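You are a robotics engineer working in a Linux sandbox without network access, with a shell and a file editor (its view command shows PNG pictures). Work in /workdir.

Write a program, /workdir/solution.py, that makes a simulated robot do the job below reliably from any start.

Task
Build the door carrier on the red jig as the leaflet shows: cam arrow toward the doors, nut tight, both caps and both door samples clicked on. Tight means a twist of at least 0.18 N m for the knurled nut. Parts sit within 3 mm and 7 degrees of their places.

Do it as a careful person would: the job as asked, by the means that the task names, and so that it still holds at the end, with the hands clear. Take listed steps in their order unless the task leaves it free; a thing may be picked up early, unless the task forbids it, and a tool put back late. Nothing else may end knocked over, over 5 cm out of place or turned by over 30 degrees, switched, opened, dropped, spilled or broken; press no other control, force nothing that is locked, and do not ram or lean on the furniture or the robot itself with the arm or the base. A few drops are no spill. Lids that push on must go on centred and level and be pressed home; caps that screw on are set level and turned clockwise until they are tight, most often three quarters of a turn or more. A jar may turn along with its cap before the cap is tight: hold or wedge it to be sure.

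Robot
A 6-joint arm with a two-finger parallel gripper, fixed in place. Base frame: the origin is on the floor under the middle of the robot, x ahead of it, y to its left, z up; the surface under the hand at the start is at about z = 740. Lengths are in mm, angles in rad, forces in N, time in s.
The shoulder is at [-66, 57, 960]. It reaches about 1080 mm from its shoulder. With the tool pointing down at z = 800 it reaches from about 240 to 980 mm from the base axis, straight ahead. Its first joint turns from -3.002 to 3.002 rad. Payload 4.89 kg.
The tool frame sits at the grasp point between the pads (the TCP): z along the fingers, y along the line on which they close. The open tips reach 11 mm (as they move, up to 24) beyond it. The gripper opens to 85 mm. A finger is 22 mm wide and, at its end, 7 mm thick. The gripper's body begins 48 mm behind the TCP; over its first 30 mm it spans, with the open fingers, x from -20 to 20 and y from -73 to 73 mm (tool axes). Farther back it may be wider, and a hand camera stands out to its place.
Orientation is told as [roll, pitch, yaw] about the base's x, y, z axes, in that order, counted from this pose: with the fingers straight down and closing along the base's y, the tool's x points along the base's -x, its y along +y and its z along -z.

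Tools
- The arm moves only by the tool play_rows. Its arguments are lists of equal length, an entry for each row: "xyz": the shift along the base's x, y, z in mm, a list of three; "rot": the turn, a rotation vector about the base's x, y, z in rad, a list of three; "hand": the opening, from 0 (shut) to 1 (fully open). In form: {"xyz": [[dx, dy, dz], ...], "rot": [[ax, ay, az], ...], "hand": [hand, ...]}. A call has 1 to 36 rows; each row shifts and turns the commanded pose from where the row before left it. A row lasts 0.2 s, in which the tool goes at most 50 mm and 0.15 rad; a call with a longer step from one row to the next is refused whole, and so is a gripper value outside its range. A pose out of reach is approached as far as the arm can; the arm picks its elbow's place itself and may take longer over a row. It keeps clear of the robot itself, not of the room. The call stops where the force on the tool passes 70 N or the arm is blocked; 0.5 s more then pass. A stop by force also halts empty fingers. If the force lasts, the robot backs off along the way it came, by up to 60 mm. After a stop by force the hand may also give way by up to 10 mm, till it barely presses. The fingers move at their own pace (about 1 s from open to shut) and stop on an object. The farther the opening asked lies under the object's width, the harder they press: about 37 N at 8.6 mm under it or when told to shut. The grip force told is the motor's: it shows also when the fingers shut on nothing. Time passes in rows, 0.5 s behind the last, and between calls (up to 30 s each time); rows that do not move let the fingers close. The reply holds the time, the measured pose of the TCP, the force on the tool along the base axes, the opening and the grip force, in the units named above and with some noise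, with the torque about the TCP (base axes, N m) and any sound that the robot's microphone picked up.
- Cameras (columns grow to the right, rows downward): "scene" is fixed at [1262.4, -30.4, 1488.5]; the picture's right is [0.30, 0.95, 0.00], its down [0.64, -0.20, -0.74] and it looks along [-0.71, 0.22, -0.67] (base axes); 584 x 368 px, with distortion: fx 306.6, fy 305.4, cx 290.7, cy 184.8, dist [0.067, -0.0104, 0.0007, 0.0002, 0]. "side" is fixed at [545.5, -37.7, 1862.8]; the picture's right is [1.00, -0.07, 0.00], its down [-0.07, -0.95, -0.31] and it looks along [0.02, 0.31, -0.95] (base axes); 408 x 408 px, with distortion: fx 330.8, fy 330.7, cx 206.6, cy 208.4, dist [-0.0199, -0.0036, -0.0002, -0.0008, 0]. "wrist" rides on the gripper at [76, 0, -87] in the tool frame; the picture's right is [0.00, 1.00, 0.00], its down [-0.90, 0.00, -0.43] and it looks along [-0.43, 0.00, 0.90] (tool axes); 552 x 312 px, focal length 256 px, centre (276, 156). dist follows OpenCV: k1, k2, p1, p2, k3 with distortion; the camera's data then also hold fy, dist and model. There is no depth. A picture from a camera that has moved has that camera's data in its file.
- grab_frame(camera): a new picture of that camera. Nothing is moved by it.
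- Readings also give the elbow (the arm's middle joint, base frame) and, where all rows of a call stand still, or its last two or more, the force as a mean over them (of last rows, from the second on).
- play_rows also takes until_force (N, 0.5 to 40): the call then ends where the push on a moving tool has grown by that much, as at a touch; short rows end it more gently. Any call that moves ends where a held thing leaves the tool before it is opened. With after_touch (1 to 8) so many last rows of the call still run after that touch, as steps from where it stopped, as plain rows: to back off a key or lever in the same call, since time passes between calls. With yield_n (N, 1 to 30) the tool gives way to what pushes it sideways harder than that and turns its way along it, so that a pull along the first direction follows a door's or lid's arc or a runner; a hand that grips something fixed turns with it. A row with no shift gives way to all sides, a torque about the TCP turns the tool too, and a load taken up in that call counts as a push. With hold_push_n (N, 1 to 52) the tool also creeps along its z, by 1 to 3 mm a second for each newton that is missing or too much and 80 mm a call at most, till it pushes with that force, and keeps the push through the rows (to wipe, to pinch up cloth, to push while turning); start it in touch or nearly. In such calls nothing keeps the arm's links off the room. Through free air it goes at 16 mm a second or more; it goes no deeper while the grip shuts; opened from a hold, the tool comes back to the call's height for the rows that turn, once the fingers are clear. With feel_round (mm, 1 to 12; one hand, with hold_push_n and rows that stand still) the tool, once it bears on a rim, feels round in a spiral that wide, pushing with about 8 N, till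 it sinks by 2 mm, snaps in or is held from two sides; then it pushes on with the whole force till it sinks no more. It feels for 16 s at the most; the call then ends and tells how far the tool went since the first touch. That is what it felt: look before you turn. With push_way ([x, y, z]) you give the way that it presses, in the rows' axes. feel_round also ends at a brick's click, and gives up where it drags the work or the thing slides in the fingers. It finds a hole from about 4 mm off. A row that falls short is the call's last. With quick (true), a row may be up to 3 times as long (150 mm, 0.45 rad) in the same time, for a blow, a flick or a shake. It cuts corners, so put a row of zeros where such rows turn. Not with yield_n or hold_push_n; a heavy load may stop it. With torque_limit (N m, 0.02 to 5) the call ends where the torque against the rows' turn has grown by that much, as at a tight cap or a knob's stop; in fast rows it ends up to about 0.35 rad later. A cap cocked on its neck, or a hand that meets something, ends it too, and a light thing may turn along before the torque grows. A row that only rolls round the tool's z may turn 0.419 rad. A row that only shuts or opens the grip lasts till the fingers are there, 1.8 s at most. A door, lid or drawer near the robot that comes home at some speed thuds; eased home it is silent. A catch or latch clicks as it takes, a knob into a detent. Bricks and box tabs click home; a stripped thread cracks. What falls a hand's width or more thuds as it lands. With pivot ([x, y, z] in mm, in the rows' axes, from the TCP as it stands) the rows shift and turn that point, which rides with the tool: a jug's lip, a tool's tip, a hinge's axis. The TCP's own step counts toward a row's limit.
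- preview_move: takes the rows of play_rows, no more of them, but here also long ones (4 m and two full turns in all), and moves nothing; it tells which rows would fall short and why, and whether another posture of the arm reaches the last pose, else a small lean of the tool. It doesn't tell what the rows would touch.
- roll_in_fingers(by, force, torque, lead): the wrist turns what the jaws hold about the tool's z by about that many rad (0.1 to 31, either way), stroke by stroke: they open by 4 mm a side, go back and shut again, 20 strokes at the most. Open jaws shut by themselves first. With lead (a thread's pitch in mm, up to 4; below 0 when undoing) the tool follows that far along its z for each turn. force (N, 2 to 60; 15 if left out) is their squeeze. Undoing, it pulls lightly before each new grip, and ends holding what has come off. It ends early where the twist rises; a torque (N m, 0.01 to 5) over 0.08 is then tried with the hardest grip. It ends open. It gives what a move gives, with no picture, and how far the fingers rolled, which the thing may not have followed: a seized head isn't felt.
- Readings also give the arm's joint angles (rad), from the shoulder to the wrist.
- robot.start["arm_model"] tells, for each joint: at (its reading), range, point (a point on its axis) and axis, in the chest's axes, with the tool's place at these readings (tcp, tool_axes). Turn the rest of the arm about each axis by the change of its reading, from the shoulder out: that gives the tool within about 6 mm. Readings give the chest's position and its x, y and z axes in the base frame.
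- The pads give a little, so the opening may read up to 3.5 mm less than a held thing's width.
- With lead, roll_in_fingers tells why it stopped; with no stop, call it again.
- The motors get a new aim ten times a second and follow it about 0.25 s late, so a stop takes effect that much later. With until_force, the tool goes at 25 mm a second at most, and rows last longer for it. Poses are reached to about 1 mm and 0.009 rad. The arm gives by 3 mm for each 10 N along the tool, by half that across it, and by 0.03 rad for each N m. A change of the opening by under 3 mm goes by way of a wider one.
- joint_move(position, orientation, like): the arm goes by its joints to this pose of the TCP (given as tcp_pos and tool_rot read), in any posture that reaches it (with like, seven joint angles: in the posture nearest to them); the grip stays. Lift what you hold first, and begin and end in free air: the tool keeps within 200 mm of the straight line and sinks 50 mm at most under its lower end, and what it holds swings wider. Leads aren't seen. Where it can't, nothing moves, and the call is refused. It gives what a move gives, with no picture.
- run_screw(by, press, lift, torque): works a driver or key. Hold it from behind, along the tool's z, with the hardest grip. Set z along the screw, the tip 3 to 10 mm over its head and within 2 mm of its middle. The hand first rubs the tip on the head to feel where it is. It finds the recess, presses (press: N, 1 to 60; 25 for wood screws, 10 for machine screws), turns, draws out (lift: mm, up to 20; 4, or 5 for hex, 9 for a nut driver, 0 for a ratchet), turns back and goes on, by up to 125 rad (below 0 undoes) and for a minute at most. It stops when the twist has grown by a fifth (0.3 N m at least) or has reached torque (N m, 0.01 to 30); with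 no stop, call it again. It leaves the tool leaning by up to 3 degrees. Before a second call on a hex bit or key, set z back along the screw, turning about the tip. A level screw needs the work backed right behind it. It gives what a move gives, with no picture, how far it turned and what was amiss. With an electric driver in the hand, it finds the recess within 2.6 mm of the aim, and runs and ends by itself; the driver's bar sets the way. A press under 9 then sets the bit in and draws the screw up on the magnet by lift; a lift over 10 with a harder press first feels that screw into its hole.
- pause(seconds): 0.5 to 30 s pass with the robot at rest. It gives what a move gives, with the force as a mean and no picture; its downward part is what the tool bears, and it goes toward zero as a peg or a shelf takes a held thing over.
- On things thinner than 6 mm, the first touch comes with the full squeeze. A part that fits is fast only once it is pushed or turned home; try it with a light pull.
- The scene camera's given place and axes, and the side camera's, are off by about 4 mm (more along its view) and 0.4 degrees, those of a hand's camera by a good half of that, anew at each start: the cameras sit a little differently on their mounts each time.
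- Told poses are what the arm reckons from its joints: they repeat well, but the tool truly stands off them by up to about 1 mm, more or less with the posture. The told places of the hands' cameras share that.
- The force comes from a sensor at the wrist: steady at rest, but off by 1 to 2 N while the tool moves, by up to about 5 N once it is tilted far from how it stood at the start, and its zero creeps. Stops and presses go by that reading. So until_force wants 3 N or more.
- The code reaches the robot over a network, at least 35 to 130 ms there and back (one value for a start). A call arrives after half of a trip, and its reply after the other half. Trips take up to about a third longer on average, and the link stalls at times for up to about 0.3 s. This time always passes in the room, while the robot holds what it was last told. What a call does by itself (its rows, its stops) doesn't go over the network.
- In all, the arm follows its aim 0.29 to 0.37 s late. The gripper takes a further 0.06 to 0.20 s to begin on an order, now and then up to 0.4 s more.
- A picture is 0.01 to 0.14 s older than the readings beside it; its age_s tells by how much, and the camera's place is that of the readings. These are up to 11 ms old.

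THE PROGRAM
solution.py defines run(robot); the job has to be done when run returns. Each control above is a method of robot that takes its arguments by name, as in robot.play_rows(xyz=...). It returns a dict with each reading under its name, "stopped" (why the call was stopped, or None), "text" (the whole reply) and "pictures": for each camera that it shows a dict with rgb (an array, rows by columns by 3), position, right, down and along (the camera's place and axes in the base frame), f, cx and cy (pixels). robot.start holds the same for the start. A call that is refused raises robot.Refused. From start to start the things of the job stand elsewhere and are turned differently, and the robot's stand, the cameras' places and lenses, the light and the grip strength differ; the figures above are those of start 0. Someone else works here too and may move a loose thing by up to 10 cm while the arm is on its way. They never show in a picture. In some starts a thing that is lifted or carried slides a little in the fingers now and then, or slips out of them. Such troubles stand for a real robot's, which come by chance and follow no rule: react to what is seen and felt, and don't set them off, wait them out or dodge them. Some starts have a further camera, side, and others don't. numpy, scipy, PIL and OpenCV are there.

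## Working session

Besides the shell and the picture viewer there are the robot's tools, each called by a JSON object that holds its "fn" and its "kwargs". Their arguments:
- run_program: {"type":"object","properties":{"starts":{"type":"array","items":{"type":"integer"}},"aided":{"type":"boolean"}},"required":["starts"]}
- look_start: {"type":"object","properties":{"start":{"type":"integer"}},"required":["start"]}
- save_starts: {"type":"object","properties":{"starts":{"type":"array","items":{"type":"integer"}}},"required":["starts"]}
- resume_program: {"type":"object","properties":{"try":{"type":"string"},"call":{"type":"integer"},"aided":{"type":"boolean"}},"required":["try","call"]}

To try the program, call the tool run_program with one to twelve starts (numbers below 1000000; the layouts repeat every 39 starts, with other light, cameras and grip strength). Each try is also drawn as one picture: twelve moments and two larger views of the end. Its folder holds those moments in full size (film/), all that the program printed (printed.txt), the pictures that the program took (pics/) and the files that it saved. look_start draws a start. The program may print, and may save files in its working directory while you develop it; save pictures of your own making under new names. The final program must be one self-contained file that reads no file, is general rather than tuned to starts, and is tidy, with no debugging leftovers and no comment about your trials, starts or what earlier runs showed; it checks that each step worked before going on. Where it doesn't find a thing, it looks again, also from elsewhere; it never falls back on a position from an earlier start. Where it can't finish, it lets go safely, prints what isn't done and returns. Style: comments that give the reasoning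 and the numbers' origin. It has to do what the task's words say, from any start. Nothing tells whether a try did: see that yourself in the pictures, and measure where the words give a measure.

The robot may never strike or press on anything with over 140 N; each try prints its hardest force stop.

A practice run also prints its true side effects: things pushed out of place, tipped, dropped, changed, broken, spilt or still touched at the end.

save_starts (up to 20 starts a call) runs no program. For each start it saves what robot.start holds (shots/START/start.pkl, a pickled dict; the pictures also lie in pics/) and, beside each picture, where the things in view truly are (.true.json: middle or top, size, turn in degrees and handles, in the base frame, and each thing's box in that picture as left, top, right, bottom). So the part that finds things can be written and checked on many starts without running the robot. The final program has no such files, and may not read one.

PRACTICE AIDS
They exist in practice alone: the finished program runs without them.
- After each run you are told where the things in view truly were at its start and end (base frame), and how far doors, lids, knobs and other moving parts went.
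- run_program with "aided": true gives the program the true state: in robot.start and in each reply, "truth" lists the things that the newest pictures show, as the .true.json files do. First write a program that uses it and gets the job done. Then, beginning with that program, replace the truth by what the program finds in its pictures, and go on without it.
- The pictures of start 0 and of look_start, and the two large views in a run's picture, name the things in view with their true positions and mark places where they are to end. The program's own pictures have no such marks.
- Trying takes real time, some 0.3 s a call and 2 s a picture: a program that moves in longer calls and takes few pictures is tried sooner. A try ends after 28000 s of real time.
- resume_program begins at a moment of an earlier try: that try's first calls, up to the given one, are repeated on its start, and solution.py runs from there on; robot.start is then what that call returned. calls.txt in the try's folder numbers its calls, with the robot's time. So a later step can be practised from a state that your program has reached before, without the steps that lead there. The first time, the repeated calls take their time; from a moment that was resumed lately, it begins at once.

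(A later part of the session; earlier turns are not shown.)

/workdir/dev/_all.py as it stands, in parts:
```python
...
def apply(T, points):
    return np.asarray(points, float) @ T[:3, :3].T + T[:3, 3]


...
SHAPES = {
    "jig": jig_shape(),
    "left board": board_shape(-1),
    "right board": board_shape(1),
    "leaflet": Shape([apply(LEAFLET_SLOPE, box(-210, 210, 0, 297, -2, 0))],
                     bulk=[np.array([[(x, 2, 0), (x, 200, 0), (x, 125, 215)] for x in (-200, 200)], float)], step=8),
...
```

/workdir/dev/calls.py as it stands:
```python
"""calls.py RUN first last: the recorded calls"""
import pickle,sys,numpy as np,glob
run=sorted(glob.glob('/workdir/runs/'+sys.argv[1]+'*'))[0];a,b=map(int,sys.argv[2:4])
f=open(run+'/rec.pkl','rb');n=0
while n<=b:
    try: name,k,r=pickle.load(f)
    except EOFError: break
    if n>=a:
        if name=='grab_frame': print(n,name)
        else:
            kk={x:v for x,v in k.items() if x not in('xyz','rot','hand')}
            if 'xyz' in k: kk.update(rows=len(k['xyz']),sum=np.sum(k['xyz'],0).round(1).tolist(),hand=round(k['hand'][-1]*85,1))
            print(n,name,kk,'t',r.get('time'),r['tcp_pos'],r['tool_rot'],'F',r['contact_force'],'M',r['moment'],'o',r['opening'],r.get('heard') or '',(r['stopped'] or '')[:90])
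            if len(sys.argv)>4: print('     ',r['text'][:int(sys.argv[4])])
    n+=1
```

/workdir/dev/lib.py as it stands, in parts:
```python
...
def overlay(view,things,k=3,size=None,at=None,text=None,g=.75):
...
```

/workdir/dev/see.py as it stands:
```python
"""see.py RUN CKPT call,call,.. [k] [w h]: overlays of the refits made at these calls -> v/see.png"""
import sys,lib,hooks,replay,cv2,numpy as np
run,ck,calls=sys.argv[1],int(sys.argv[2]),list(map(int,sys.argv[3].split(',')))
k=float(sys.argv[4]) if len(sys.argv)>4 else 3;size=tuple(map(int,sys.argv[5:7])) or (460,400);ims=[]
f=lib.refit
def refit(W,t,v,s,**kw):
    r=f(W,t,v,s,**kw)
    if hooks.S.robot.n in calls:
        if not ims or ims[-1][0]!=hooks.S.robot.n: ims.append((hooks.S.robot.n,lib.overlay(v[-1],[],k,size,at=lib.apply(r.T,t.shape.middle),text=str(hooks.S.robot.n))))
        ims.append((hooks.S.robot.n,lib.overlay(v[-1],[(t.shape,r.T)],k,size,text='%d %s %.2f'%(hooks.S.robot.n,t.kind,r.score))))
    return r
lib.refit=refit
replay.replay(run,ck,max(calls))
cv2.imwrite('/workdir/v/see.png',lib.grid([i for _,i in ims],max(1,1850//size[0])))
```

```bash
cd /workdir/runs; echo 86; sed -n '30,75p;210,232p;250,275p' 020_start86/log.txt | grep -v "refit <gen" | cut -c1-170; echo 32;  grep -n "cap" 020_start32/log.txt | cut -c1-170 | head -40
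```

```text
86
34 107/41   spot bush 9 [820.0 333.0 740.0] [288.0 792.0 740.0]
36 114/42   locate bush 1 0.34 0.30 lead 2.03 level False tilt 51.79 [825.8 328.3 751.1] truth[-2.9 3.2 -9.5] t0
38 118/43   locate bush 2 0.83 0.26 lead 9.00 level True tilt 0.00 [819.7 331.7 740.0] truth[0.3 -0.7 0.1] t0
40 126/45   locate bush 1 0.81 0.60 lead 3.36 level True tilt 0.00 [285.7 793.2 740.0] truth[0.3 -0.2 0.1] t0
42 134/46   locate bush 2 0.81 0.71 lead 7.25 level True tilt 0.00 [285.8 793.3 740.0] truth[0.2 -0.3 0.1] t0
42 134/47   spot bush 9 [820.0 333.0 740.0]
44 141/48   spot bush 1 [821.0 332.0 740.0]
46 146/48   spot bush 1
48 153/50   spot bush 1
51 163/50   spot bush 1
53 171/51   spot bush 1
55 179/51   spot bush 1 [818.0 330.0 740.0]
58 189/52   spot bush 1
60 197/52   spot bush 1 [821.0 334.0 740.0]
62 202/53   spot bush 1
64 206/53   spot bush 1
66 210/53   spot bush 1 [821.0 332.0 740.0]
68 214/54   spot bush 1
70 220/54   spot bush 1
72 224/54   spot bush 1
74 228/54   spot bush 1
76 234/55   spot bush 1
78 238/55   spot bush 1
80 241/56   spot bush 1
80 241/56 >> search for the parts: a bush is nowhere to be seen
80 241/56 STOCK
83 245/56   large jig 1 [587.0 460.1 740.0] -45.02
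83 245/56   refit refind jig 0.75 914 [-0.1 -0.3 0.0 0.0 0.0 0.0] truth[0.7 0.5 -0.2] t0
83 245/56   refit refind jig 0.75 914 [-0.0 0.1 0.0 0.0 0.0 0.0] truth[0.7 0.5 -0.2] t0
85 249/57   large left board 2 [287.8 599.4 740.0] -45.78
85 249/57   refit refind left board 0.83 268 [-0.4 -0.2 0.0 0.0 0.0 0.0] 
85 249/57   refit refind left board 0.83 268 [0.0 0.0 0.0 0.0 0.0 0.0] 
85 249/57   spot bush 2 [820.0 332.0 740.0]
87 255/58   locate bush 1 0.82 0.59 lead 3.09 level True tilt 0.00 [819.6 332.0 740.0] truth[0.4 -1.0 0.1] t0
89 258/58   locate bush 2 0.83 0.69 lead 3.40 level True tilt 0.00 [819.7 331.9 740.0] truth[0.3 -0.9 0.1] t0
89 258/59   spot cap 2 [410.0 157.0 740.0] [346.0 221.0 740.0] [380.0 187.0 740.0] [178.0 389.0 740.0] [495.0 75.0 740.0]
91 263/59   locate cap 1 0.44 0.31 lead 4.50 level True tilt 90.00 [444.1 135.9 749.9] truth[353.2 136.5 9.1] t0
93 266/60   locate cap 2 0.20 0.45 lead 1.03 level True tilt 0.00 [439.2 129.4 740.0] truth[352.8 138.6 12.1] t0
95 269/60   locate cap 1 0.32 0.43 lead 1.09 level False tilt 34.45 [327.8 248.0 745.6] truth[467.5 22.0 7.7] t0
97 272/61   locate cap 2 0.22 0.45 lead 1.00 level True tilt 90.00 [317.3 254.4 749.9] truth[479.7 8.8 9.1] t0
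99 275/62   locate cap 1 0.23 0.38 lead 1.00 level True tilt 90.00 [365.5 202.4 749.9] truth[430.9 60.2 9.1] t0
101 277/62   locate cap 2 0.17 0.43 lead 1.02 level True tilt 180.00 [369.0 194.7 753.8] truth[423.0 73.3 12.1] t0
103 281/63   locate cap 1 0.36 0.41 lead 3.25 level True tilt 90.00 [150.2 409.7 749.9] truth[223.1 347.2 -2.9] t0
105 283/64   locate cap 2 0.14 0.49 lead 1.03 level True tilt 180.00 [153.4 416.3 753.8] truth[224.6 345.7 0.1] t0
107 288/64   locate cap 1 0.37 0.53 lead 1.13 level False tilt 102.47 [496.2 69.4 750.2] truth[291.1 193.8 10.3] t0
109 291/65   locate cap 2 0.20 0.52 lead 1.06 level True tilt 90.00 [505.4 77.6 749.9] truth[291.3 195.4 9.1] t0
285 859/91   refit check_seat arm 0.70 218 [-0.2 -0.3 -0.0 0.0 0.0 0.1] truth[0.3 -1.0 -0.1] t0
290 870/91   touch insert [0.0 0.0 -45.0] True [1.5 -3.3 0.3]
290 870/91 INSERTED right holder True short 0.53 off [-0.4 0.5 0.5]  F [1.5 -3.3 0.3]
293 874/91   refit seated right holder 0.64 357 [0.4 -0.2 -0.0 0.0 0.0 -0.1] truth[-0.8 -0.8 1.1] t90
293 874/91 >> right holder: on
293 874/91 ===== left holder
293 874/92 PICK left holder cost 0.94 lean [0.0 0.0] w 44.80 [40.0 6.5 25.8] open 57.80 to seat
296 882/92   refit pick left holder 0.08 316 [1.1 -2.4 -0.0 0.0 0.0 1.3] truth[30.6 -40.4 -0.5] t90
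296 882/92 >> left holder: the left holder is not where it was
296 882/92 STOCK
299 886/93   large left board 1 [288.2 600.0 740.0] 134.18
299 886/93   refit refind left board 0.77 126 [0.4 0.5 0.0 0.0 0.0 -0.0] 
299 886/93   refit refind left board 0.75 126 [0.0 0.1 0.0 0.0 0.0 0.1] 
301 890/95   locate left holder 1 0.21 0.31 lead 1.07 level True tilt 90.00 [192.9 527.4 780.9] truth[4.6 -14.3 -9.4] t90
303 894/99   locate left holder 2 0.57 0.68 lead 4.89 level True tilt 0.00 [180.5 519.3 752.0] truth[0.0 -0.5 -0.5] t90
303 894/99 PICK left holder cost 0.91 lean [0.0 0.0] w 44.80 [40.0 6.5 25.8] open 57.80 to seat
306 903/99   refit pick left holder 0.60 315 [-0.3 -0.1 -0.0 0.0 0.0 -0.1] truth[0.3 -0.5 -0.5] t90
310 911/99   refit pick left holder 0.46 292 [-0.3 0.8 0.1 -0.0 0.0 -0.9] truth[0.2 -0.9 0.4] t90
311 914/99   held 45.10 [-0.0 1.0 -0.8 0.2 -0.1 1.1]
314 922/100   refit check_grip left holder 0.41 298 [-0.3 0.2 -0.1 -0.0 -0.0 0.0] truth[-1.1 -1.4 0.1] t90
314 922/100   refit check_grip left holder 0.40 302 [-0.1 0.5 0.2 -0.2 -0.0 0.0] truth[-1.3 -1.8 -0.3] t90
314 922/100   refit check_grip left holder 0.50 292 [-0.8 -0.3 -1.4 1.2 -0.1 0.7] truth[-0.8 -0.7 1.8] t90
337 976/104    ! play_rows snap stopped in row 9: the force on the tool changed by as much as was asked; the commanded pose now lies on the ro
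337 979/104   touch insert [0.0 0.0 -17.0] True [0.5 -0.9 0.3]
337 979/104 INSERTED right cap True short 0.15 off [0.6 0.8 0.1] snap F [0.5 -0.9 0.3]
340 982/104   refit seated cap 0.84 58 [0.0 0.1 -0.0 -0.0 -0.0 -0.0] truth[-0.2 -1.3 0.4] t0
340 982/104 >> right cap: on
340 982/104 ===== left cap
340 982/106 PICK cap cost 3.71 lean [16.3 52.5] w 20.00 [19.2 0.0 11.0] open 33.00 to [61.0 671.4 766.5]
343 990/106   refit pick cap 0.24 58 [-1.9 -2.2 -0.6 -0.5 0.5 -0.0] truth[430.4 -148.0 122.2] t0
343 990/106 >> left cap: the cap is not where it was
343 990/106 STOCK
346 995/107   large left board 1 [288.5 599.7 740.0] -45.79
346 995/107   refit refind left board 0.82 136 [0.3 -0.2 0.0 0.0 0.0 0.0] 
346 995/107   refit refind left board 0.82 136 [-0.0 0.0 0.0 0.0 0.0 0.0] 
348 999/107   locate cap 1 None
348 999/107   spot cap 1
350 1003/108   spot cap 1 [179.0 380.0 740.0] [152.0 414.0 740.0] [110.0 447.0 740.0] [87.0 482.0 740.0]
352 1006/109   locate cap 1 0.52 0.23 lead 1.58 level False tilt 82.71 [173.0 360.5 748.9] truth[408.9 -127.1 124.2] t0
354 1011/110   locate cap 2 0.17 0.31 lead 1.08 level True tilt 0.00 [176.6 383.5 740.0] truth[410.4 -145.5 127.1] t0
356 1014/111   locate cap 1 0.48 0.52 lead 9.00 level True tilt 90.00 [166.4 416.0 749.9] truth[425.5 -173.2 124.1] t0
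358 1018/112   locate cap 2 0.41 0.31 lead 1.91 level False tilt 61.31 [170.2 386.6 744.1] truth[412.6 -152.9 126.6] t0
360 1021/113   locate cap 1 0.40 0.36 lead 1.13 level False tilt 111.35 [118.5 438.7 754.1] truth[473.0 -196.1 122.4] t0
362 1025/114   locate cap 2 0.19 0.18 lead 1.03 level False tilt 80.55 [111.6 429.1 749.1] truth[472.2 -197.1 123.8] t0
364 1028/115   locate cap 1 None
366 1032/115   spot cap 1 [461.0 106.0 740.0] [230.0 338.0 740.0] [436.0 132.0 740.0] [276.0 291.0 740.0]
368 1036/116   locate cap 1 0.22 0.14 lead 1.08 level True tilt 90.00 [450.9 86.9 749.9] truth[136.8 144.2 124.1] t0
370 1039/117   locate cap 1 0.55 0.34 lead 1.72 level False tilt 99.71 [228.6 329.2 751.8] truth[363.5 -86.6 123.4] t0
32
38:46 142/54   spot cap 9 [675.0 -6.0 740.0] [358.0 325.0 740.0] [146.0 497.0 740.0] [265.0 886.0 740.0] [264.0 378.0 740.0]
39:48 147/55   locate cap 1 0.76 0.58 lead 1.51 level True tilt 180.00 [677.2 -3.5 753.8] truth[0.8 -0.5 0.1] t180
40:50 151/56   locate cap 2 0.77 0.61 lead 1.59 level True tilt 180.00 [677.4 -3.4 753.8] truth[0.6 -0.6 0.1] t180
41:50 151/57   spot cap 9 [358.0 325.0 740.0] [146.0 497.0 740.0] [265.0 886.0 740.0] [264.0 378.0 740.0] [284.0 359.0 740.0]
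42:52 157/58   locate cap 1 0.79 0.56 lead 2.08 level True tilt 0.00 [359.9 326.1 740.0] truth[0.1 -0.1 0.1] t0
43:54 160/59   locate cap 2 0.70 0.60 lead 2.34 level True tilt 0.00 [359.8 326.2 740.0] truth[0.2 -0.2 0.1] t0
189:237 700/76 ===== right cap
190:237 700/77 PICK cap cost 0.51 lean [0.0 0.0] w 20.00 [0.0 0.0 26.2] open 33.00 to seat
191:240 706/77   refit pick cap 0.75 56 [0.1 0.2 -0.0 0.0 0.0 0.0] truth[0.1 -0.5 0.1] t0
192:243 713/77   refit pick cap 0.62 46 [-0.1 -0.3 0.0 -0.1 0.0 -0.0] truth[0.2 -0.2 0.1] t0
194:247 723/77   refit check_grip cap 0.55 43 [0.0 0.2 -0.0 -0.0 -0.0 -0.0] truth[-0.0 -0.2 -0.3] t0
195:247 723/78   refit check_grip cap 0.51 45 [0.2 0.0 0.1 -0.0 -2.0 -0.0] truth[-0.0 -0.1 -0.4] t0
196:247 723/78   refit check_grip cap 0.68 43 [1.3 0.5 -0.9 -0.0 -3.0 -0.0] truth[-1.0 -0.6 0.6] t0
202:251 730/78 INSERTED right cap True short -0.20 off [1.1 -0.0 -0.2] snap F [-0.6 -3.0 0.7]
203:254 733/78   refit seated cap 0.74 56 [0.4 -0.8 0.0 0.0 -0.0 -0.0] truth[0.1 -0.1 0.2] t0
204:254 733/78 >> right cap: on
205:254 733/78 ===== left cap
206:254 733/82 PICK cap cost 12.33 lean [30.0 45.0] w 20.00 [7.7 0.0 -14.3] open 33.00 to [618.4 100.0 765.9]
207:257 743/82   refit pick cap 0.72 76 [-0.5 -0.5 -0.0 0.0 0.0 0.0] truth[1.1 -0.1 0.1] t180
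208:262 752/82   refit pick cap 0.62 62 [0.4 0.1 0.3 0.0 -0.0 -0.0] truth[0.6 0.0 -0.1] t180
210:263 755/82 LAY cap
211:270 769/83   locate cap 1 0.70 0.50 lead 1.50 level False tilt 91.36 [613.2 102.4 748.8] truth[-0.3 -0.1 1.3] t90
212:272 773/85   locate cap 2 0.46 0.54 lead 1.42 level False tilt 47.01 [602.0 101.0 744.2] truth[-1.0 -0.1 1.1] t90
213:272 773/85 PICK cap cost 2.67 lean [18.1 30.0] w 20.00 [10.8 0.0 28.2] open 33.00 to seat
214:275 780/85   refit pick cap 0.27 58 [-2.2 0.3 0.1 0.1 0.5 -0.2] truth[1.2 -0.4 1.1] t90
215:275 780/85 >> left cap: the cap is not where it was
220:280 789/87   locate cap 1 0.60 0.54 lead 2.33 level False tilt 49.48 [601.0 102.6 746.5] truth[-0.2 -0.1 -0.9] t90
221:282 792/89   locate cap 2 0.46 0.58 lead 1.37 level False tilt 49.33 [601.0 102.5 746.6] truth[-0.2 -0.1 -1.1] t90
222:284 796/90   locate cap 3 0.53 0.54 lead 1.78 level False tilt 13.17 [607.7 104.1 741.7] truth[-2.6 -0.8 1.6] t90
223:284 796/91 PICK cap cost 0.92 lean [13.2 0.0] w 20.00 [-4.0 0.0 26.2] open 33.00 to seat
224:287 804/91   refit pick cap 0.30 56 [-2.4 -0.1 -0.1 0.0 0.3 0.1] truth[-0.2 -0.7 1.7] t90
225:287 804/91 >> left cap: the cap is not where it was
230:292 813/93   locate cap 1 0.71 0.54 lead 1.40 level False tilt 89.26 [613.3 101.8 748.8] truth[-0.4 0.2 1.1] t90
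231:294 817/94   locate cap 2 0.51 0.63 lead 1.44 level False tilt 85.71 [599.5 102.3 749.4] truth[-0.4 -0.3 0.1] t90
232:294 817/96 PICK cap cost 2.72 lean [26.4 30.0] w 20.00 [20.0 0.0 13.9] open 33.00 to [338.1 353.1 767.5]
233:297 825/96   refit pick cap 0.79 42 [-0.0 0.2 -0.0 0.0 0.0 -0.2] truth[-0.4 -0.5 0.2] t90
234:301 832/96   refit pick cap 0.71 26 [-0.2 0.1 0.1 0.0 -0.3 -0.2] truth[-0.2 0.7 -0.1] t88
236:302 836/96 LAY cap
237:309 850/97   locate cap 1 0.70 0.61 lead 1.33 level True tilt 180.00 [343.4 357.3 753.8] truth[0.6 -1.3 0.1] t180
238:311 854/98   locate cap 2 0.73 0.61 lead 1.60 level True tilt 180.00 [343.2 356.9 753.8] truth[0.8 -0.9 0.1] t180
```

```bash
cd /workdir/runs; echo 24;  grep -n "cap" 020_start24/log.txt | cut -c1-170 | sed -n 12,50p; echo 55;  grep -n -E "cap|PICK" 020_start55/log.txt | cut -c1-170 | sed -n 20,62p
```

```text
24
209:271 765/86   refit check_grip cap 0.62 43 [0.3 0.2 0.0 0.2 -0.4 -0.0] truth[-0.1 0.8 0.2] t0
210:271 765/86   refit check_grip cap 0.73 44 [0.7 0.7 -0.5 0.3 -0.7 -0.0] truth[-0.5 0.3 0.8] t0
216:275 774/86 INSERTED right cap True short -0.57 off [1.8 -0.2 -0.6] snap F [0.2 -1.2 1.8]
217:278 777/86   refit seated cap 0.84 56 [0.2 -0.6 -0.0 0.0 0.0 -0.0] truth[0.3 -1.0 0.1] t0
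218:278 777/86 >> right cap: on
219:278 777/86 ===== left cap
220:278 777/86 PICK cap cost 0.52 lean [0.0 0.0] w 20.00 [0.0 0.0 26.2] open 33.00 to seat
221:281 784/87   refit pick cap 0.81 56 [0.5 -0.3 0.0 0.0 0.0 0.0] truth[-0.0 -0.8 0.1] t0
222:285 792/87   refit pick cap 0.62 42 [-0.3 -0.0 -0.0 -0.0 0.1 -0.0] truth[0.1 0.7 0.1] t0
224:289 803/87   refit check_grip cap 0.09 36 [0.1 0.0 0.0 0.0 0.0 -0.0] truth[1.5 1.7 42.7] t1
225:289 803/87   refit check_grip cap 0.21 36 [0.9 0.8 2.4 -0.8 0.8 0.0] truth[0.6 0.8 40.3] t1
226:289 803/87   refit check_grip cap 0.20 34 [1.4 1.4 -1.3 14.9 -15.2 -0.1] truth[1.9 2.0 44.5] t1
227:289 803/87 >> left cap: the cap does not sit in the fingers as it did
235:294 812/90 LAY cap
236:301 827/91   locate cap 1 0.83 0.54 lead 1.66 level True tilt 0.00 [211.4 763.0 740.0] truth[-0.4 -1.0 0.1] t0
237:303 831/93   locate cap 2 0.83 0.55 lead 2.08 level True tilt 0.00 [211.5 762.9 740.0] truth[-0.5 -0.9 0.1] t0
238:303 831/93 PICK cap cost 0.51 lean [0.0 0.1] w 20.00 [0.0 0.0 26.2] open 33.00 to seat
239:306 836/93   refit pick cap 0.80 56 [0.2 0.0 0.0 0.0 0.0 0.0] truth[-0.8 -0.9 0.1] t0
240:310 844/93   refit pick cap 0.58 47 [-0.3 0.1 -0.0 0.0 0.1 -0.0] truth[-0.3 0.3 0.1] t0
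242:314 855/94   refit check_grip cap 0.04 36 [0.0 -0.0 0.0 -0.0 -0.0 -0.0] truth[0.3 0.4 42.5] t1
243:314 855/94   refit check_grip cap 0.19 34 [-1.4 -1.3 -3.6 2.1 -2.2 -0.0] truth[2.0 2.0 46.1] t1
244:314 855/94   refit check_grip cap 0.18 34 [-0.3 -0.2 -1.3 9.5 -9.7 -0.0] truth[1.8 1.8 44.0] t1
245:314 855/94 >> left cap: the cap does not sit in the fingers as it did
253:319 864/97 LAY cap
254:326 880/98   locate cap 1 0.84 0.51 lead 2.57 level True tilt 90.00 [202.2 770.5 749.9] truth[-0.2 -0.9 0.1] t90
255:328 884/99   locate cap 2 0.76 0.63 lead 1.45 level True tilt 90.00 [202.0 770.3 749.9] truth[0.1 -0.8 0.1] t90
256:328 884/102 PICK cap cost 2.97 lean [16.0 45.0] w 20.00 [20.0 0.0 12.4] open 33.00 to [197.6 732.3 765.9]
257:331 894/102   refit pick cap 0.68 58 [-0.5 -0.5 -0.0 0.0 0.0 -0.6] truth[0.6 -0.2 0.2] t90
258:335 902/102   refit pick cap 0.54 47 [-0.3 0.1 0.1 -0.0 0.0 -0.0] truth[0.1 0.2 0.2] t90
260:336 906/102 LAY cap
262:343 923/103   locate cap 1 0.84 0.52 lead 2.16 level True tilt 0.00 [191.3 728.5 740.0] truth[-0.3 -0.5 0.1] t0
263:345 926/104   locate cap 2 0.83 0.56 lead 2.30 level True tilt 0.00 [191.1 728.4 740.0] truth[-0.1 -0.4 0.1] t0
264:345 926/104 PICK cap cost 0.51 lean [0.0 0.1] w 20.00 [0.0 0.0 26.2] open 33.00 to seat
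265:348 932/104   refit pick cap 0.85 56 [-0.4 0.1 0.0 0.0 0.0 0.0] truth[0.3 -0.5 0.1] t0
266:352 940/104   refit pick cap 0.80 47 [0.1 0.3 0.0 0.0 -0.0 -0.0] truth[-0.7 -0.9 0.1] t0
268:356 951/105   refit check_grip cap 0.72 45 [-0.3 -0.0 -0.2 0.0 -0.0 0.0] truth[-0.2 -0.1 -0.1] t0
269:356 951/105   refit check_grip cap 0.70 45 [-0.2 -0.1 -0.4 -0.0 0.0 0.0] truth[-0.3 -0.0 0.2] t0
270:356 951/105   refit check_grip cap 0.79 46 [-0.3 0.0 -0.3 0.0 -0.1 0.0] truth[-0.1 -0.1 0.1] t0
276:360 958/105 INSERTED left cap True short 0.06 off [-0.6 -0.1 0.1] snap F [0.3 0.5 1.0]
55
96:131 331/66 PICK damper cost 1.40 lean [0.0 0.1] w 14.00 [0.0 0.0 33.9] open 21.00 to seat
110:148 364/73 PICK door cost 0.67 lean [15.0 15.0] w 17.80 [50.7 -8.9 101.8] open 30.80 to [864.9 496.7 841.8]
117:167 407/78 PICK cam cost 6.79 lean [37.5 37.5] w 69.20 [6.6 5.1 21.2] open 82.20 to seat
132:189 454/79 PICK nut cost 0.52 lean [0.0 0.1] w 33.00 [0.0 0.0 25.8] open 46.00 to seat
147:208 662/81 PICK bush cost 1.01 lean [0.0 0.0] w 26.00 [0.0 0.0 25.2] open 39.00 to seat
162:226 700/84 PICK bush cost 2.67 lean [15.0 15.0] w 26.00 [1.8 0.0 27.5] open 39.00 to seat
177:243 742/86 PICK right holder cost 1.13 lean [15.0 15.0] w 44.80 [28.3 -6.5 28.4] open 57.80 to seat
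193:263 786/89 PICK left holder cost 1.17 lean [15.0 15.0] w 44.80 [28.3 6.5 28.4] open 57.80 to seat
208:280 827/90 ===== right cap
209:280 827/99 PICK cap cost 1.33 lean [15.0 15.0] w 20.00 [5.0 0.0 28.1] open 33.00 to seat
210:283 844/100   refit pick cap 0.79 58 [-0.4 -0.1 -0.0 0.0 0.0 0.0] truth[0.7 0.6 0.1] t0
211:289 854/100   refit pick cap 0.62 46 [0.1 0.1 0.0 -0.0 0.0 0.0] truth[1.0 0.1 0.1] t0
213:293 865/100   refit check_grip cap 0.55 45 [0.0 -0.0 -0.0 -0.0 0.0 0.0] truth[1.0 -0.6 0.4] t0
214:293 865/100   refit check_grip cap 0.69 44 [0.5 0.0 -0.4 -0.1 2.3 0.0] truth[0.2 -0.7 0.7] t0
215:293 865/100   refit check_grip cap 0.84 46 [2.6 -0.0 -2.0 -0.1 2.8 0.0] truth[-1.9 -0.6 2.4] t0
220:297 871/101 INSERTED right cap True short -0.24 off [0.4 -0.1 -0.2] snap F [-0.8 0.2 4.8]
221:300 874/101   refit seated cap 0.74 58 [-0.1 0.2 -0.1 -0.0 -0.0 0.0] truth[1.1 -0.5 0.4] t0
222:300 874/101 >> right cap: on
223:300 874/101 ===== left cap
224:300 874/103 >> left cap: no grip takes the cap to its seat
232:307 889/106   locate cap 1 0.48 0.22 lead 2.01 level False tilt 38.03 [1040.1 264.6 745.6] truth[-104.0 -93.3 123.0] t0
233:309 893/107   locate cap 2 0.38 0.11 lead 4.17 level False tilt 131.91 [1043.5 253.7 755.0] truth[-107.2 -91.8 123.6] t0
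234:309 893/107   spot cap 2 [555.0 321.0 740.0] [555.0 275.0 740.0] [556.0 384.0 740.0] [773.0 634.0 740.0] [714.0 634.0 740.0]
235:311 898/108   locate cap 1 None
236:313 900/108   locate cap 1 None
237:315 902/109   locate cap 1 0.59 0.10 lead 1.10 level False tilt 110.75 [552.7 411.8 753.5] truth[389.8 -244.8 122.9] t0
238:317 906/110   locate cap 1 0.28 0.44 lead 1.08 level False tilt 41.12 [783.6 621.4 746.2] truth[152.4 -458.9 122.6] t0
239:319 909/111   locate cap 2 0.07 0.36 lead 1.04 level True tilt 90.00 [780.3 625.6 749.9] truth[149.2 -461.1 124.1] t0
240:321 912/112   locate cap 1 0.38 0.36 lead 3.52 level False tilt 40.66 [714.8 620.8 746.3] truth[221.3 -458.3 122.5] t0
241:323 916/113   locate cap 2 0.13 0.38 lead 1.05 level True tilt 90.00 [716.2 632.1 749.9] truth[226.7 -464.6 124.1] t0
242:325 921/114   spot cap 1 [1072.0 252.0 740.0]
243:327 925/115   locate cap 1 0.60 0.32 lead 1.34 level False tilt 58.02 [1043.0 262.7 749.4] truth[-107.0 -89.8 120.9] t0
244:329 929/116   locate cap 2 0.47 0.25 lead 1.00 level False tilt 58.02 [1045.1 262.2 748.6] truth[-109.2 -89.3 121.7] t0
245:331 936/118   locate cap 3 0.20 0.20 lead 1.05 level False tilt 158.78 [1052.6 249.7 755.0] truth[-118.2 -84.5 125.5] t0
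246:334 948/119   spot cap 1
247:337 958/119   spot cap 1 [871.0 636.0 740.0] [904.0 636.0 740.0] [923.0 636.0 740.0] [793.0 637.0 740.0]
248:339 962/120   locate cap 1 0.47 0.45 lead 1.22 level True tilt 90.00 [860.8 636.1 749.9] truth[75.1 -476.0 124.1] t0
249:341 970/122   locate cap 2 0.12 0.41 lead 1.14 level True tilt 0.00 [862.9 637.5 740.0] truth[73.1 -470.5 127.1] t0
250:343 973/123   locate cap 1 0.38 0.55 lead 3.02 level False tilt 50.52 [932.2 622.1 746.9] truth[4.0 -460.4 122.7] t0
251:345 981/123   spot cap 1
252:347 987/124   spot cap 1
253:349 991/124   spot cap 1 [553.0 121.0 740.0] [553.0 196.0 740.0] [554.0 9.0 740.0] [553.0 164.0 740.0] [554.0 48.0 740.0]
254:351 995/125   locate cap 1 None
```

```bash
cd /workdir/dev; export OMP_NUM_THREADS=1 OPENBLAS_NUM_THREADS=1; python calls.py 020_start24 286 290 0 | cut -c1-250;python calls.py 020_start24 353 357 0 | cut -c1-250; ls ../runs/020_start24/ck; python see.py 020_start24 278 285,289,356 2 400 300 | tail -1
```

```text
286 play_rows {'until_force': 14, 'rows': 13, 'sum': [0.0, 0.0, 25.0], 'hand': 8.0} t 795.4 [198.6, 672.4, 790.2] [0.0, 0.002, 0.279] F [-0.5, -0.3, -0.5] M [0.03, -0.08, -0.03] o 20.0  
      
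287 play_rows {'rows': 17, 'sum': [314.4, -168.7, 173.1], 'hand': 8.0} t 800.1 [513.5, 504.0, 963.2] [0.004, 0.004, 0.771] F [-0.3, -0.6, -0.8] M [0.08, -0.05, 0.0] o 18.1  
      
288 play_rows {'until_force': 10, 'rows': 9, 'sum': [0.0, 0.0, -40.0], 'hand': 8.0} t 802.6 [513.5, 504.2, 923.9] [0.004, 0.004, 0.771] F [-0.1, -0.8, -0.3] M [0.11, -0.03, -0.01] o 18.1  
      
289 grab_frame
290 play_rows {'rows': 1, 'sum': [0.0, 0.0, 15.6], 'hand': 8.0} t 803.8 [513.6, 504.3, 938.9] [0.004, 0.004, 0.771] F [-0.7, 0.1, -0.8] M [-0.01, -0.12, -0.01] o 18.1  
      
353 play_rows {'until_force': 14, 'rows': 13, 'sum': [0.0, 0.0, 25.0], 'hand': 8.0} t 943.4 [190.2, 728.2, 791.6] [-0.004, 0.0, 1.306] F [0.0, 0.2, -1.4] M [-0.04, -0.01, -0.01] o 19.6  
      
354 play_rows {'rows': 18, 'sum': [323.1, -224.7, 175.0], 'hand': 8.0} t 948.2 [513.7, 503.1, 966.7] [-0.002, 0.005, 0.765] F [-0.6, -0.7, -0.4] M [0.09, -0.08, 0.0] o 19.6  
      
355 play_rows {'until_force': 10, 'rows': 9, 'sum': [0.0, 0.0, -40.0], 'hand': 8.0} t 950.8 [513.5, 503.1, 927.4] [-0.002, 0.005, 0.765] F [-0.5, -0.2, -0.7] M [0.03, -0.09, 0.01] o 19.6  
      
356 grab_frame
357 play_rows {'until_force': 7, 'rows': 4, 'sum': [-0.4, -0.3, -18.0], 'hand': 8.0} t 952.8 [513.2, 503.3, 908.7] [-0.002, 0.005, 0.765] F [-1.1, -0.7, 0.2] M [0.1, -0.17, 0.0] o 19.6  
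      
100.pkl
117.pkl
152.pkl
169.pkl
191.pkl
206.pkl
223.pkl
241.pkl
260.pkl
278.pkl
30.pkl
363.pkl
380.pkl
62.pkl
82.pkl
end
```

View /workdir/v/see.png

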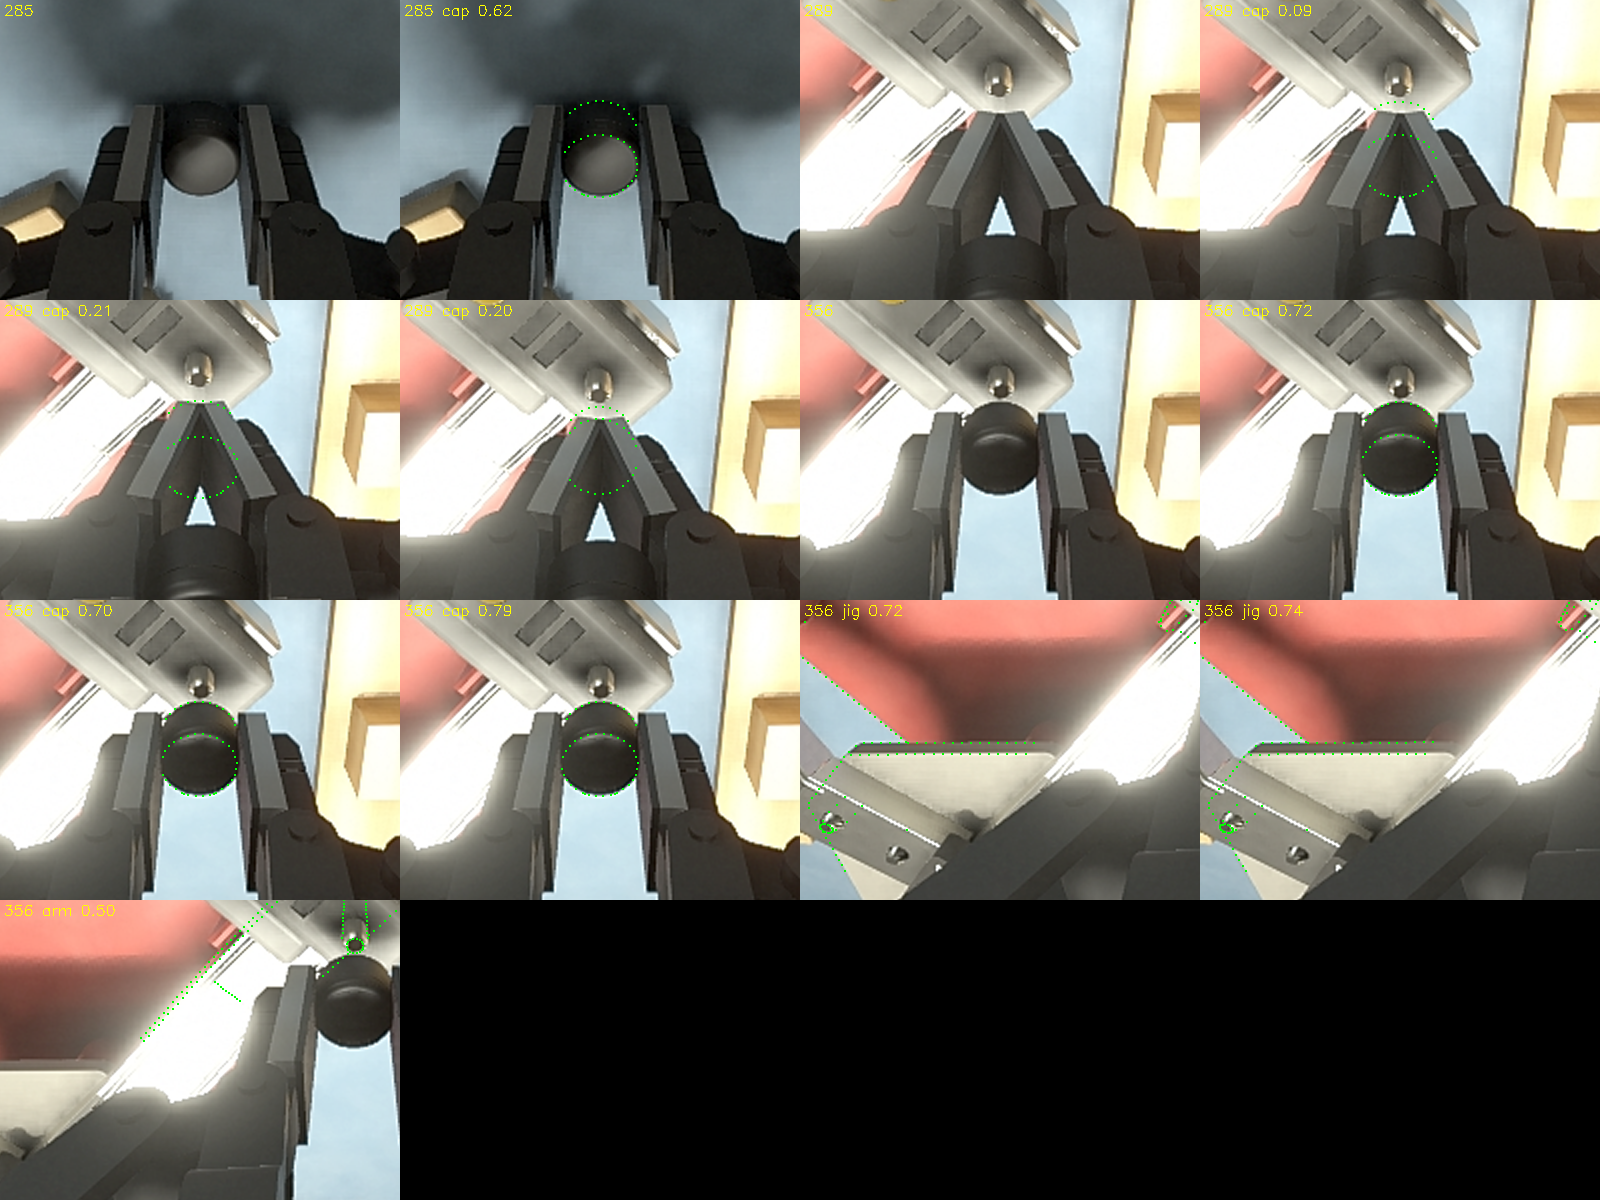

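```bash
cd /workdir/runs; grep -l "does not sit" */log.txt; grep -H "does not sit" */log.txt | cut -c1-150; cd ../dev; python calls.py 020_start24 281 286 0 | cut -c1-220 | grep -v '^ *$'; python calls.py 020_start24 306 313 0 | cut -c1-220| grep -v '^ *$'; python calls.py 020_start24 348 353 0 | cut -c1-220| grep -v '^ *$'; cat replay.py dbg.py lib.py
```

```text
020_start24/log.txt
020_start24/log.txt:289 803/87 >> left cap: the cap does not sit in the fingers as it did
020_start24/log.txt:314 855/94 >> left cap: the cap does not sit in the fingers as it did
281 grab_frame
282 play_rows {'rows': 1, 'sum': [0.0, -1.0, 0.0], 'hand': 33.0} t 785.0 [198.8, 672.8, 811.2] [0.0, 0.002, 0.279] F [0.9, 0.0, 0.3] M [-0.02, 0.13, -0.01] o 32.9  
283 play_rows {'until_force': 7, 'rows': 23, 'sum': [0.2, 0.0, -45.0], 'hand': 33.0} t 790.4 [199.0, 672.3, 765.5] [0.0, 0.002, 0.279] F [-0.3, -0.4, 0.6] M [0.06, -0.05, 0.0] o 32.9  
284 play_rows {'rows': 1, 'sum': [0.0, 0.0, 0.0], 'hand': 8.0} t 791.9 [198.9, 672.3, 765.5] [0.0, 0.002, 0.279] F [-0.5, -0.3, 0.5] M [0.04, -0.07, 0.01] o 20.0  
285 grab_frame
286 play_rows {'until_force': 14, 'rows': 13, 'sum': [0.0, 0.0, 25.0], 'hand': 8.0} t 795.4 [198.6, 672.4, 790.2] [0.0, 0.002, 0.279] F [-0.5, -0.3, -0.5] M [0.03, -0.08, -0.03] o 20.0  
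306 grab_frame
307 play_rows {'rows': 1, 'sum': [0.0, 0.0, 1.0], 'hand': 33.0} t 837.4 [212.0, 763.2, 811.3] [0.003, -0.002, 0.272] F [-0.2, -0.8, -0.5] M [0.11, -0.04, 0.0] o 32.9  
308 play_rows {'until_force': 7, 'rows': 23, 'sum': [-0.2, -0.3, -45.0], 'hand': 33.0} t 842.7 [211.7, 763.7, 765.6] [0.003, -0.002, 0.272] F [-0.5, 0.0, 0.5] M [-0.02, -0.09, 0.01] o 32.6  
309 play_rows {'rows': 1, 'sum': [0.0, 0.0, 0.0], 'hand': 8.0} t 844.0 [211.7, 763.7, 765.6] [0.003, -0.002, 0.272] F [-0.5, -0.4, 0.2] M [0.05, -0.08, 0.0] o 19.6  
310 grab_frame
311 play_rows {'until_force': 14, 'rows': 13, 'sum': [0.0, 0.0, 25.0], 'hand': 8.0} t 847.5 [211.5, 763.5, 790.0] [0.003, -0.002, 0.272] F [-1.4, -0.7, -0.7] M [0.1, -0.21, -0.03] o 19.6  
312 play_rows {'rows': 18, 'sum': [302.5, -258.7, 172.0], 'hand': 8.0} t 852.2 [515.0, 505.0, 961.9] [0.003, -0.005, 0.761] F [0.1, 0.0, -0.6] M [-0.02, 0.01, 0.0] o 18.1  
313 play_rows {'until_force': 10, 'rows': 9, 'sum': [0.0, 0.0, -40.0], 'hand': 8.0} t 854.8 [515.0, 504.7, 922.2] [0.003, -0.005, 0.761] F [-0.1, -1.2, 0.3] M [0.17, -0.02, 0.01] o 18.1  
348 grab_frame
349 play_rows {'rows': 1, 'sum': [-1.0, 0.0, -1.0], 'hand': 33.0} t 933.0 [190.5, 728.4, 810.8] [-0.004, 0.0, 1.306] F [-0.3, -0.2, -0.3] M [0.05, -0.05, 0.01] o 32.9  
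350 play_rows {'until_force': 7, 'rows': 23, 'sum': [0.2, 0.1, -44.5], 'hand': 33.0} t 938.4 [190.7, 728.8, 767.1] [-0.004, 0.0, 1.306] F [0.1, 0.2, 0.0] M [-0.03, 0.0, 0.01] o 32.9  
351 play_rows {'rows': 1, 'sum': [0.0, 0.0, 0.0], 'hand': 8.0} t 939.9 [190.7, 728.8, 767.1] [-0.004, 0.0, 1.306] F [-0.4, -0.2, 0.2] M [0.04, -0.06, 0.0] o 19.6  
352 grab_frame
353 play_rows {'until_force': 14, 'rows': 13, 'sum': [0.0, 0.0, 25.0], 'hand': 8.0} t 943.4 [190.2, 728.2, 791.6] [-0.004, 0.0, 1.306] F [0.0, 0.2, -1.4] M [-0.04, -0.01, -0.01] o 19.6  
"""run the present source against a recording: replay.py RUN [checkpoint call] [last call]"""
import lib,hooks
from aid import *
class End(Exception): pass
class Replay:
    class Refused(Exception): pass
    def __init__(s,d,n=0,last=10**9): s.L=load(d);s.start=s.L[0][2];s.n=n;s.last=last
    def __getattr__(s,name):
        def f(**k):
            s.n+=1
            if s.n>=len(s.L) or s.n>s.last: raise End('end')
            if s.L[s.n][0]!=name: raise End('diverged at %d'%s.n)
            return s.L[s.n][2]
        return f
def replay(d,n=0,last=10**9):
    d=sorted(glob.glob('/workdir/runs/'+d+'*'))[0];g=lib.__dict__
    if n: g['RESUME']=d+'/ck/%d.pkl'%n
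    hooks.install(g);hooks.Job=None
    import io;os.chdir('/tmp');r=Replay(d,n,last)
    _R=hooks.Rec.__init__
    def init(s,*a): _R(s,*a);s.n=n
    hooks.Rec.__init__=init
    try: g['run'](r,False)
    except End as e: print(e)
    return hooks.S.job
if __name__=='__main__': replay(sys.argv[1],*map(int,sys.argv[2:]))
import sys,lib,replay,io,contextlib,hooks
from lib import *
def state(run,ck,last):
    with contextlib.redirect_stdout(io.StringIO()): return replay.replay(run,ck,last)
import glob,os,sys,types
def source():
    return ''.join(open(f).read() for f in sorted(glob.glob('/workdir/src/*.py')))
exec(compile(source(),'/workdir/dev/_all.py','exec'),globals())
open('/workdir/dev/_all.py','w').write(source())
np.set_printoptions(precision=2,suppress=True,linewidth=160)
def up(im,k): return cv2.resize(im,None,fx=k,fy=k,interpolation=cv2.INTER_CUBIC)
def gam(im,g=0.75): return (255*(im/255.)**g).astype(np.uint8)
def grid(ims,n):
    ims=list(ims)
    while len(ims)%n: ims.append(np.zeros_like(ims[0]))
    return np.vstack([np.hstack(ims[i:i+n]) for i in range(0,len(ims),n)])
def overlay(view,things,k=3,size=None,at=None,text=None,g=.75):
    im=up(gam(view.rgb[:,:,::-1],g),k).copy();cols=[(0,255,0),(255,0,255),(0,255,255),(255,255,0),(0,0,255)]
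    for n,(sh,T) in enumerate(things):
        i=sh.visible(T,view.eye);p=apply(T,sh.points[i]);p=p[view.sees(p,[t for m,t in enumerate(things) if m!=n])]
        for u,v in (view.project(p)+.5)*k-.5:
            cv2.circle(im,(int(round(u)),int(round(v))),1 if k>3.5 else 0,cols[n%5],-1)
            if k<=3.5: im[int(round(v)):int(round(v))+2,int(round(u)):int(round(u))+2]=cols[n%5]
    if size:
        sh,T=things[0] if things else (None,None)
        c=(view.project(apply(T,sh.middle) if at is None else np.array(at,float))+.5)*k
        im=cv2.getRectSubPix(im,size,(float(np.round(c[0]))+.5,float(np.round(c[1]))+.5))
    if text: cv2.putText(im,text,(3,15),0,.5,(0,255,255),1)
    return im
```

```bash
cd /workdir/dev; export OMP_NUM_THREADS=1 OPENBLAS_NUM_THREADS=1; python - <<'E'
s=open('see.py').read()
s=s.replace("lib.refit=refit\n","""lib.refit=refit
fl=lib.locate
def locate(W,v,kind,x,y,*a,**kw):
    r=fl(W,v,kind,x,y,*a,**kw)
    if hooks.S.robot.n in calls:
        at=lib.apply(r.T,lib.SHAPES[kind].middle) if r else (x,y,750)
        ims.append((hooks.S.robot.n,lib.overlay(v[-1],[],k,size,at=at,text=str(hooks.S.robot.n))))
        if r: ims.append((hooks.S.robot.n,lib.overlay(v[-1],[(lib.SHAPES[kind],r.T)],k,size,text='%s %.2f m%.2f'%(kind,r.score,r.match))))
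    return r
lib.locate=locate
""")
open('see.py','w').write(s)
E
python see.py 020_start32 254 270,272,275,280,282,284 4 300 260 | tail -1
```

```text
end
```

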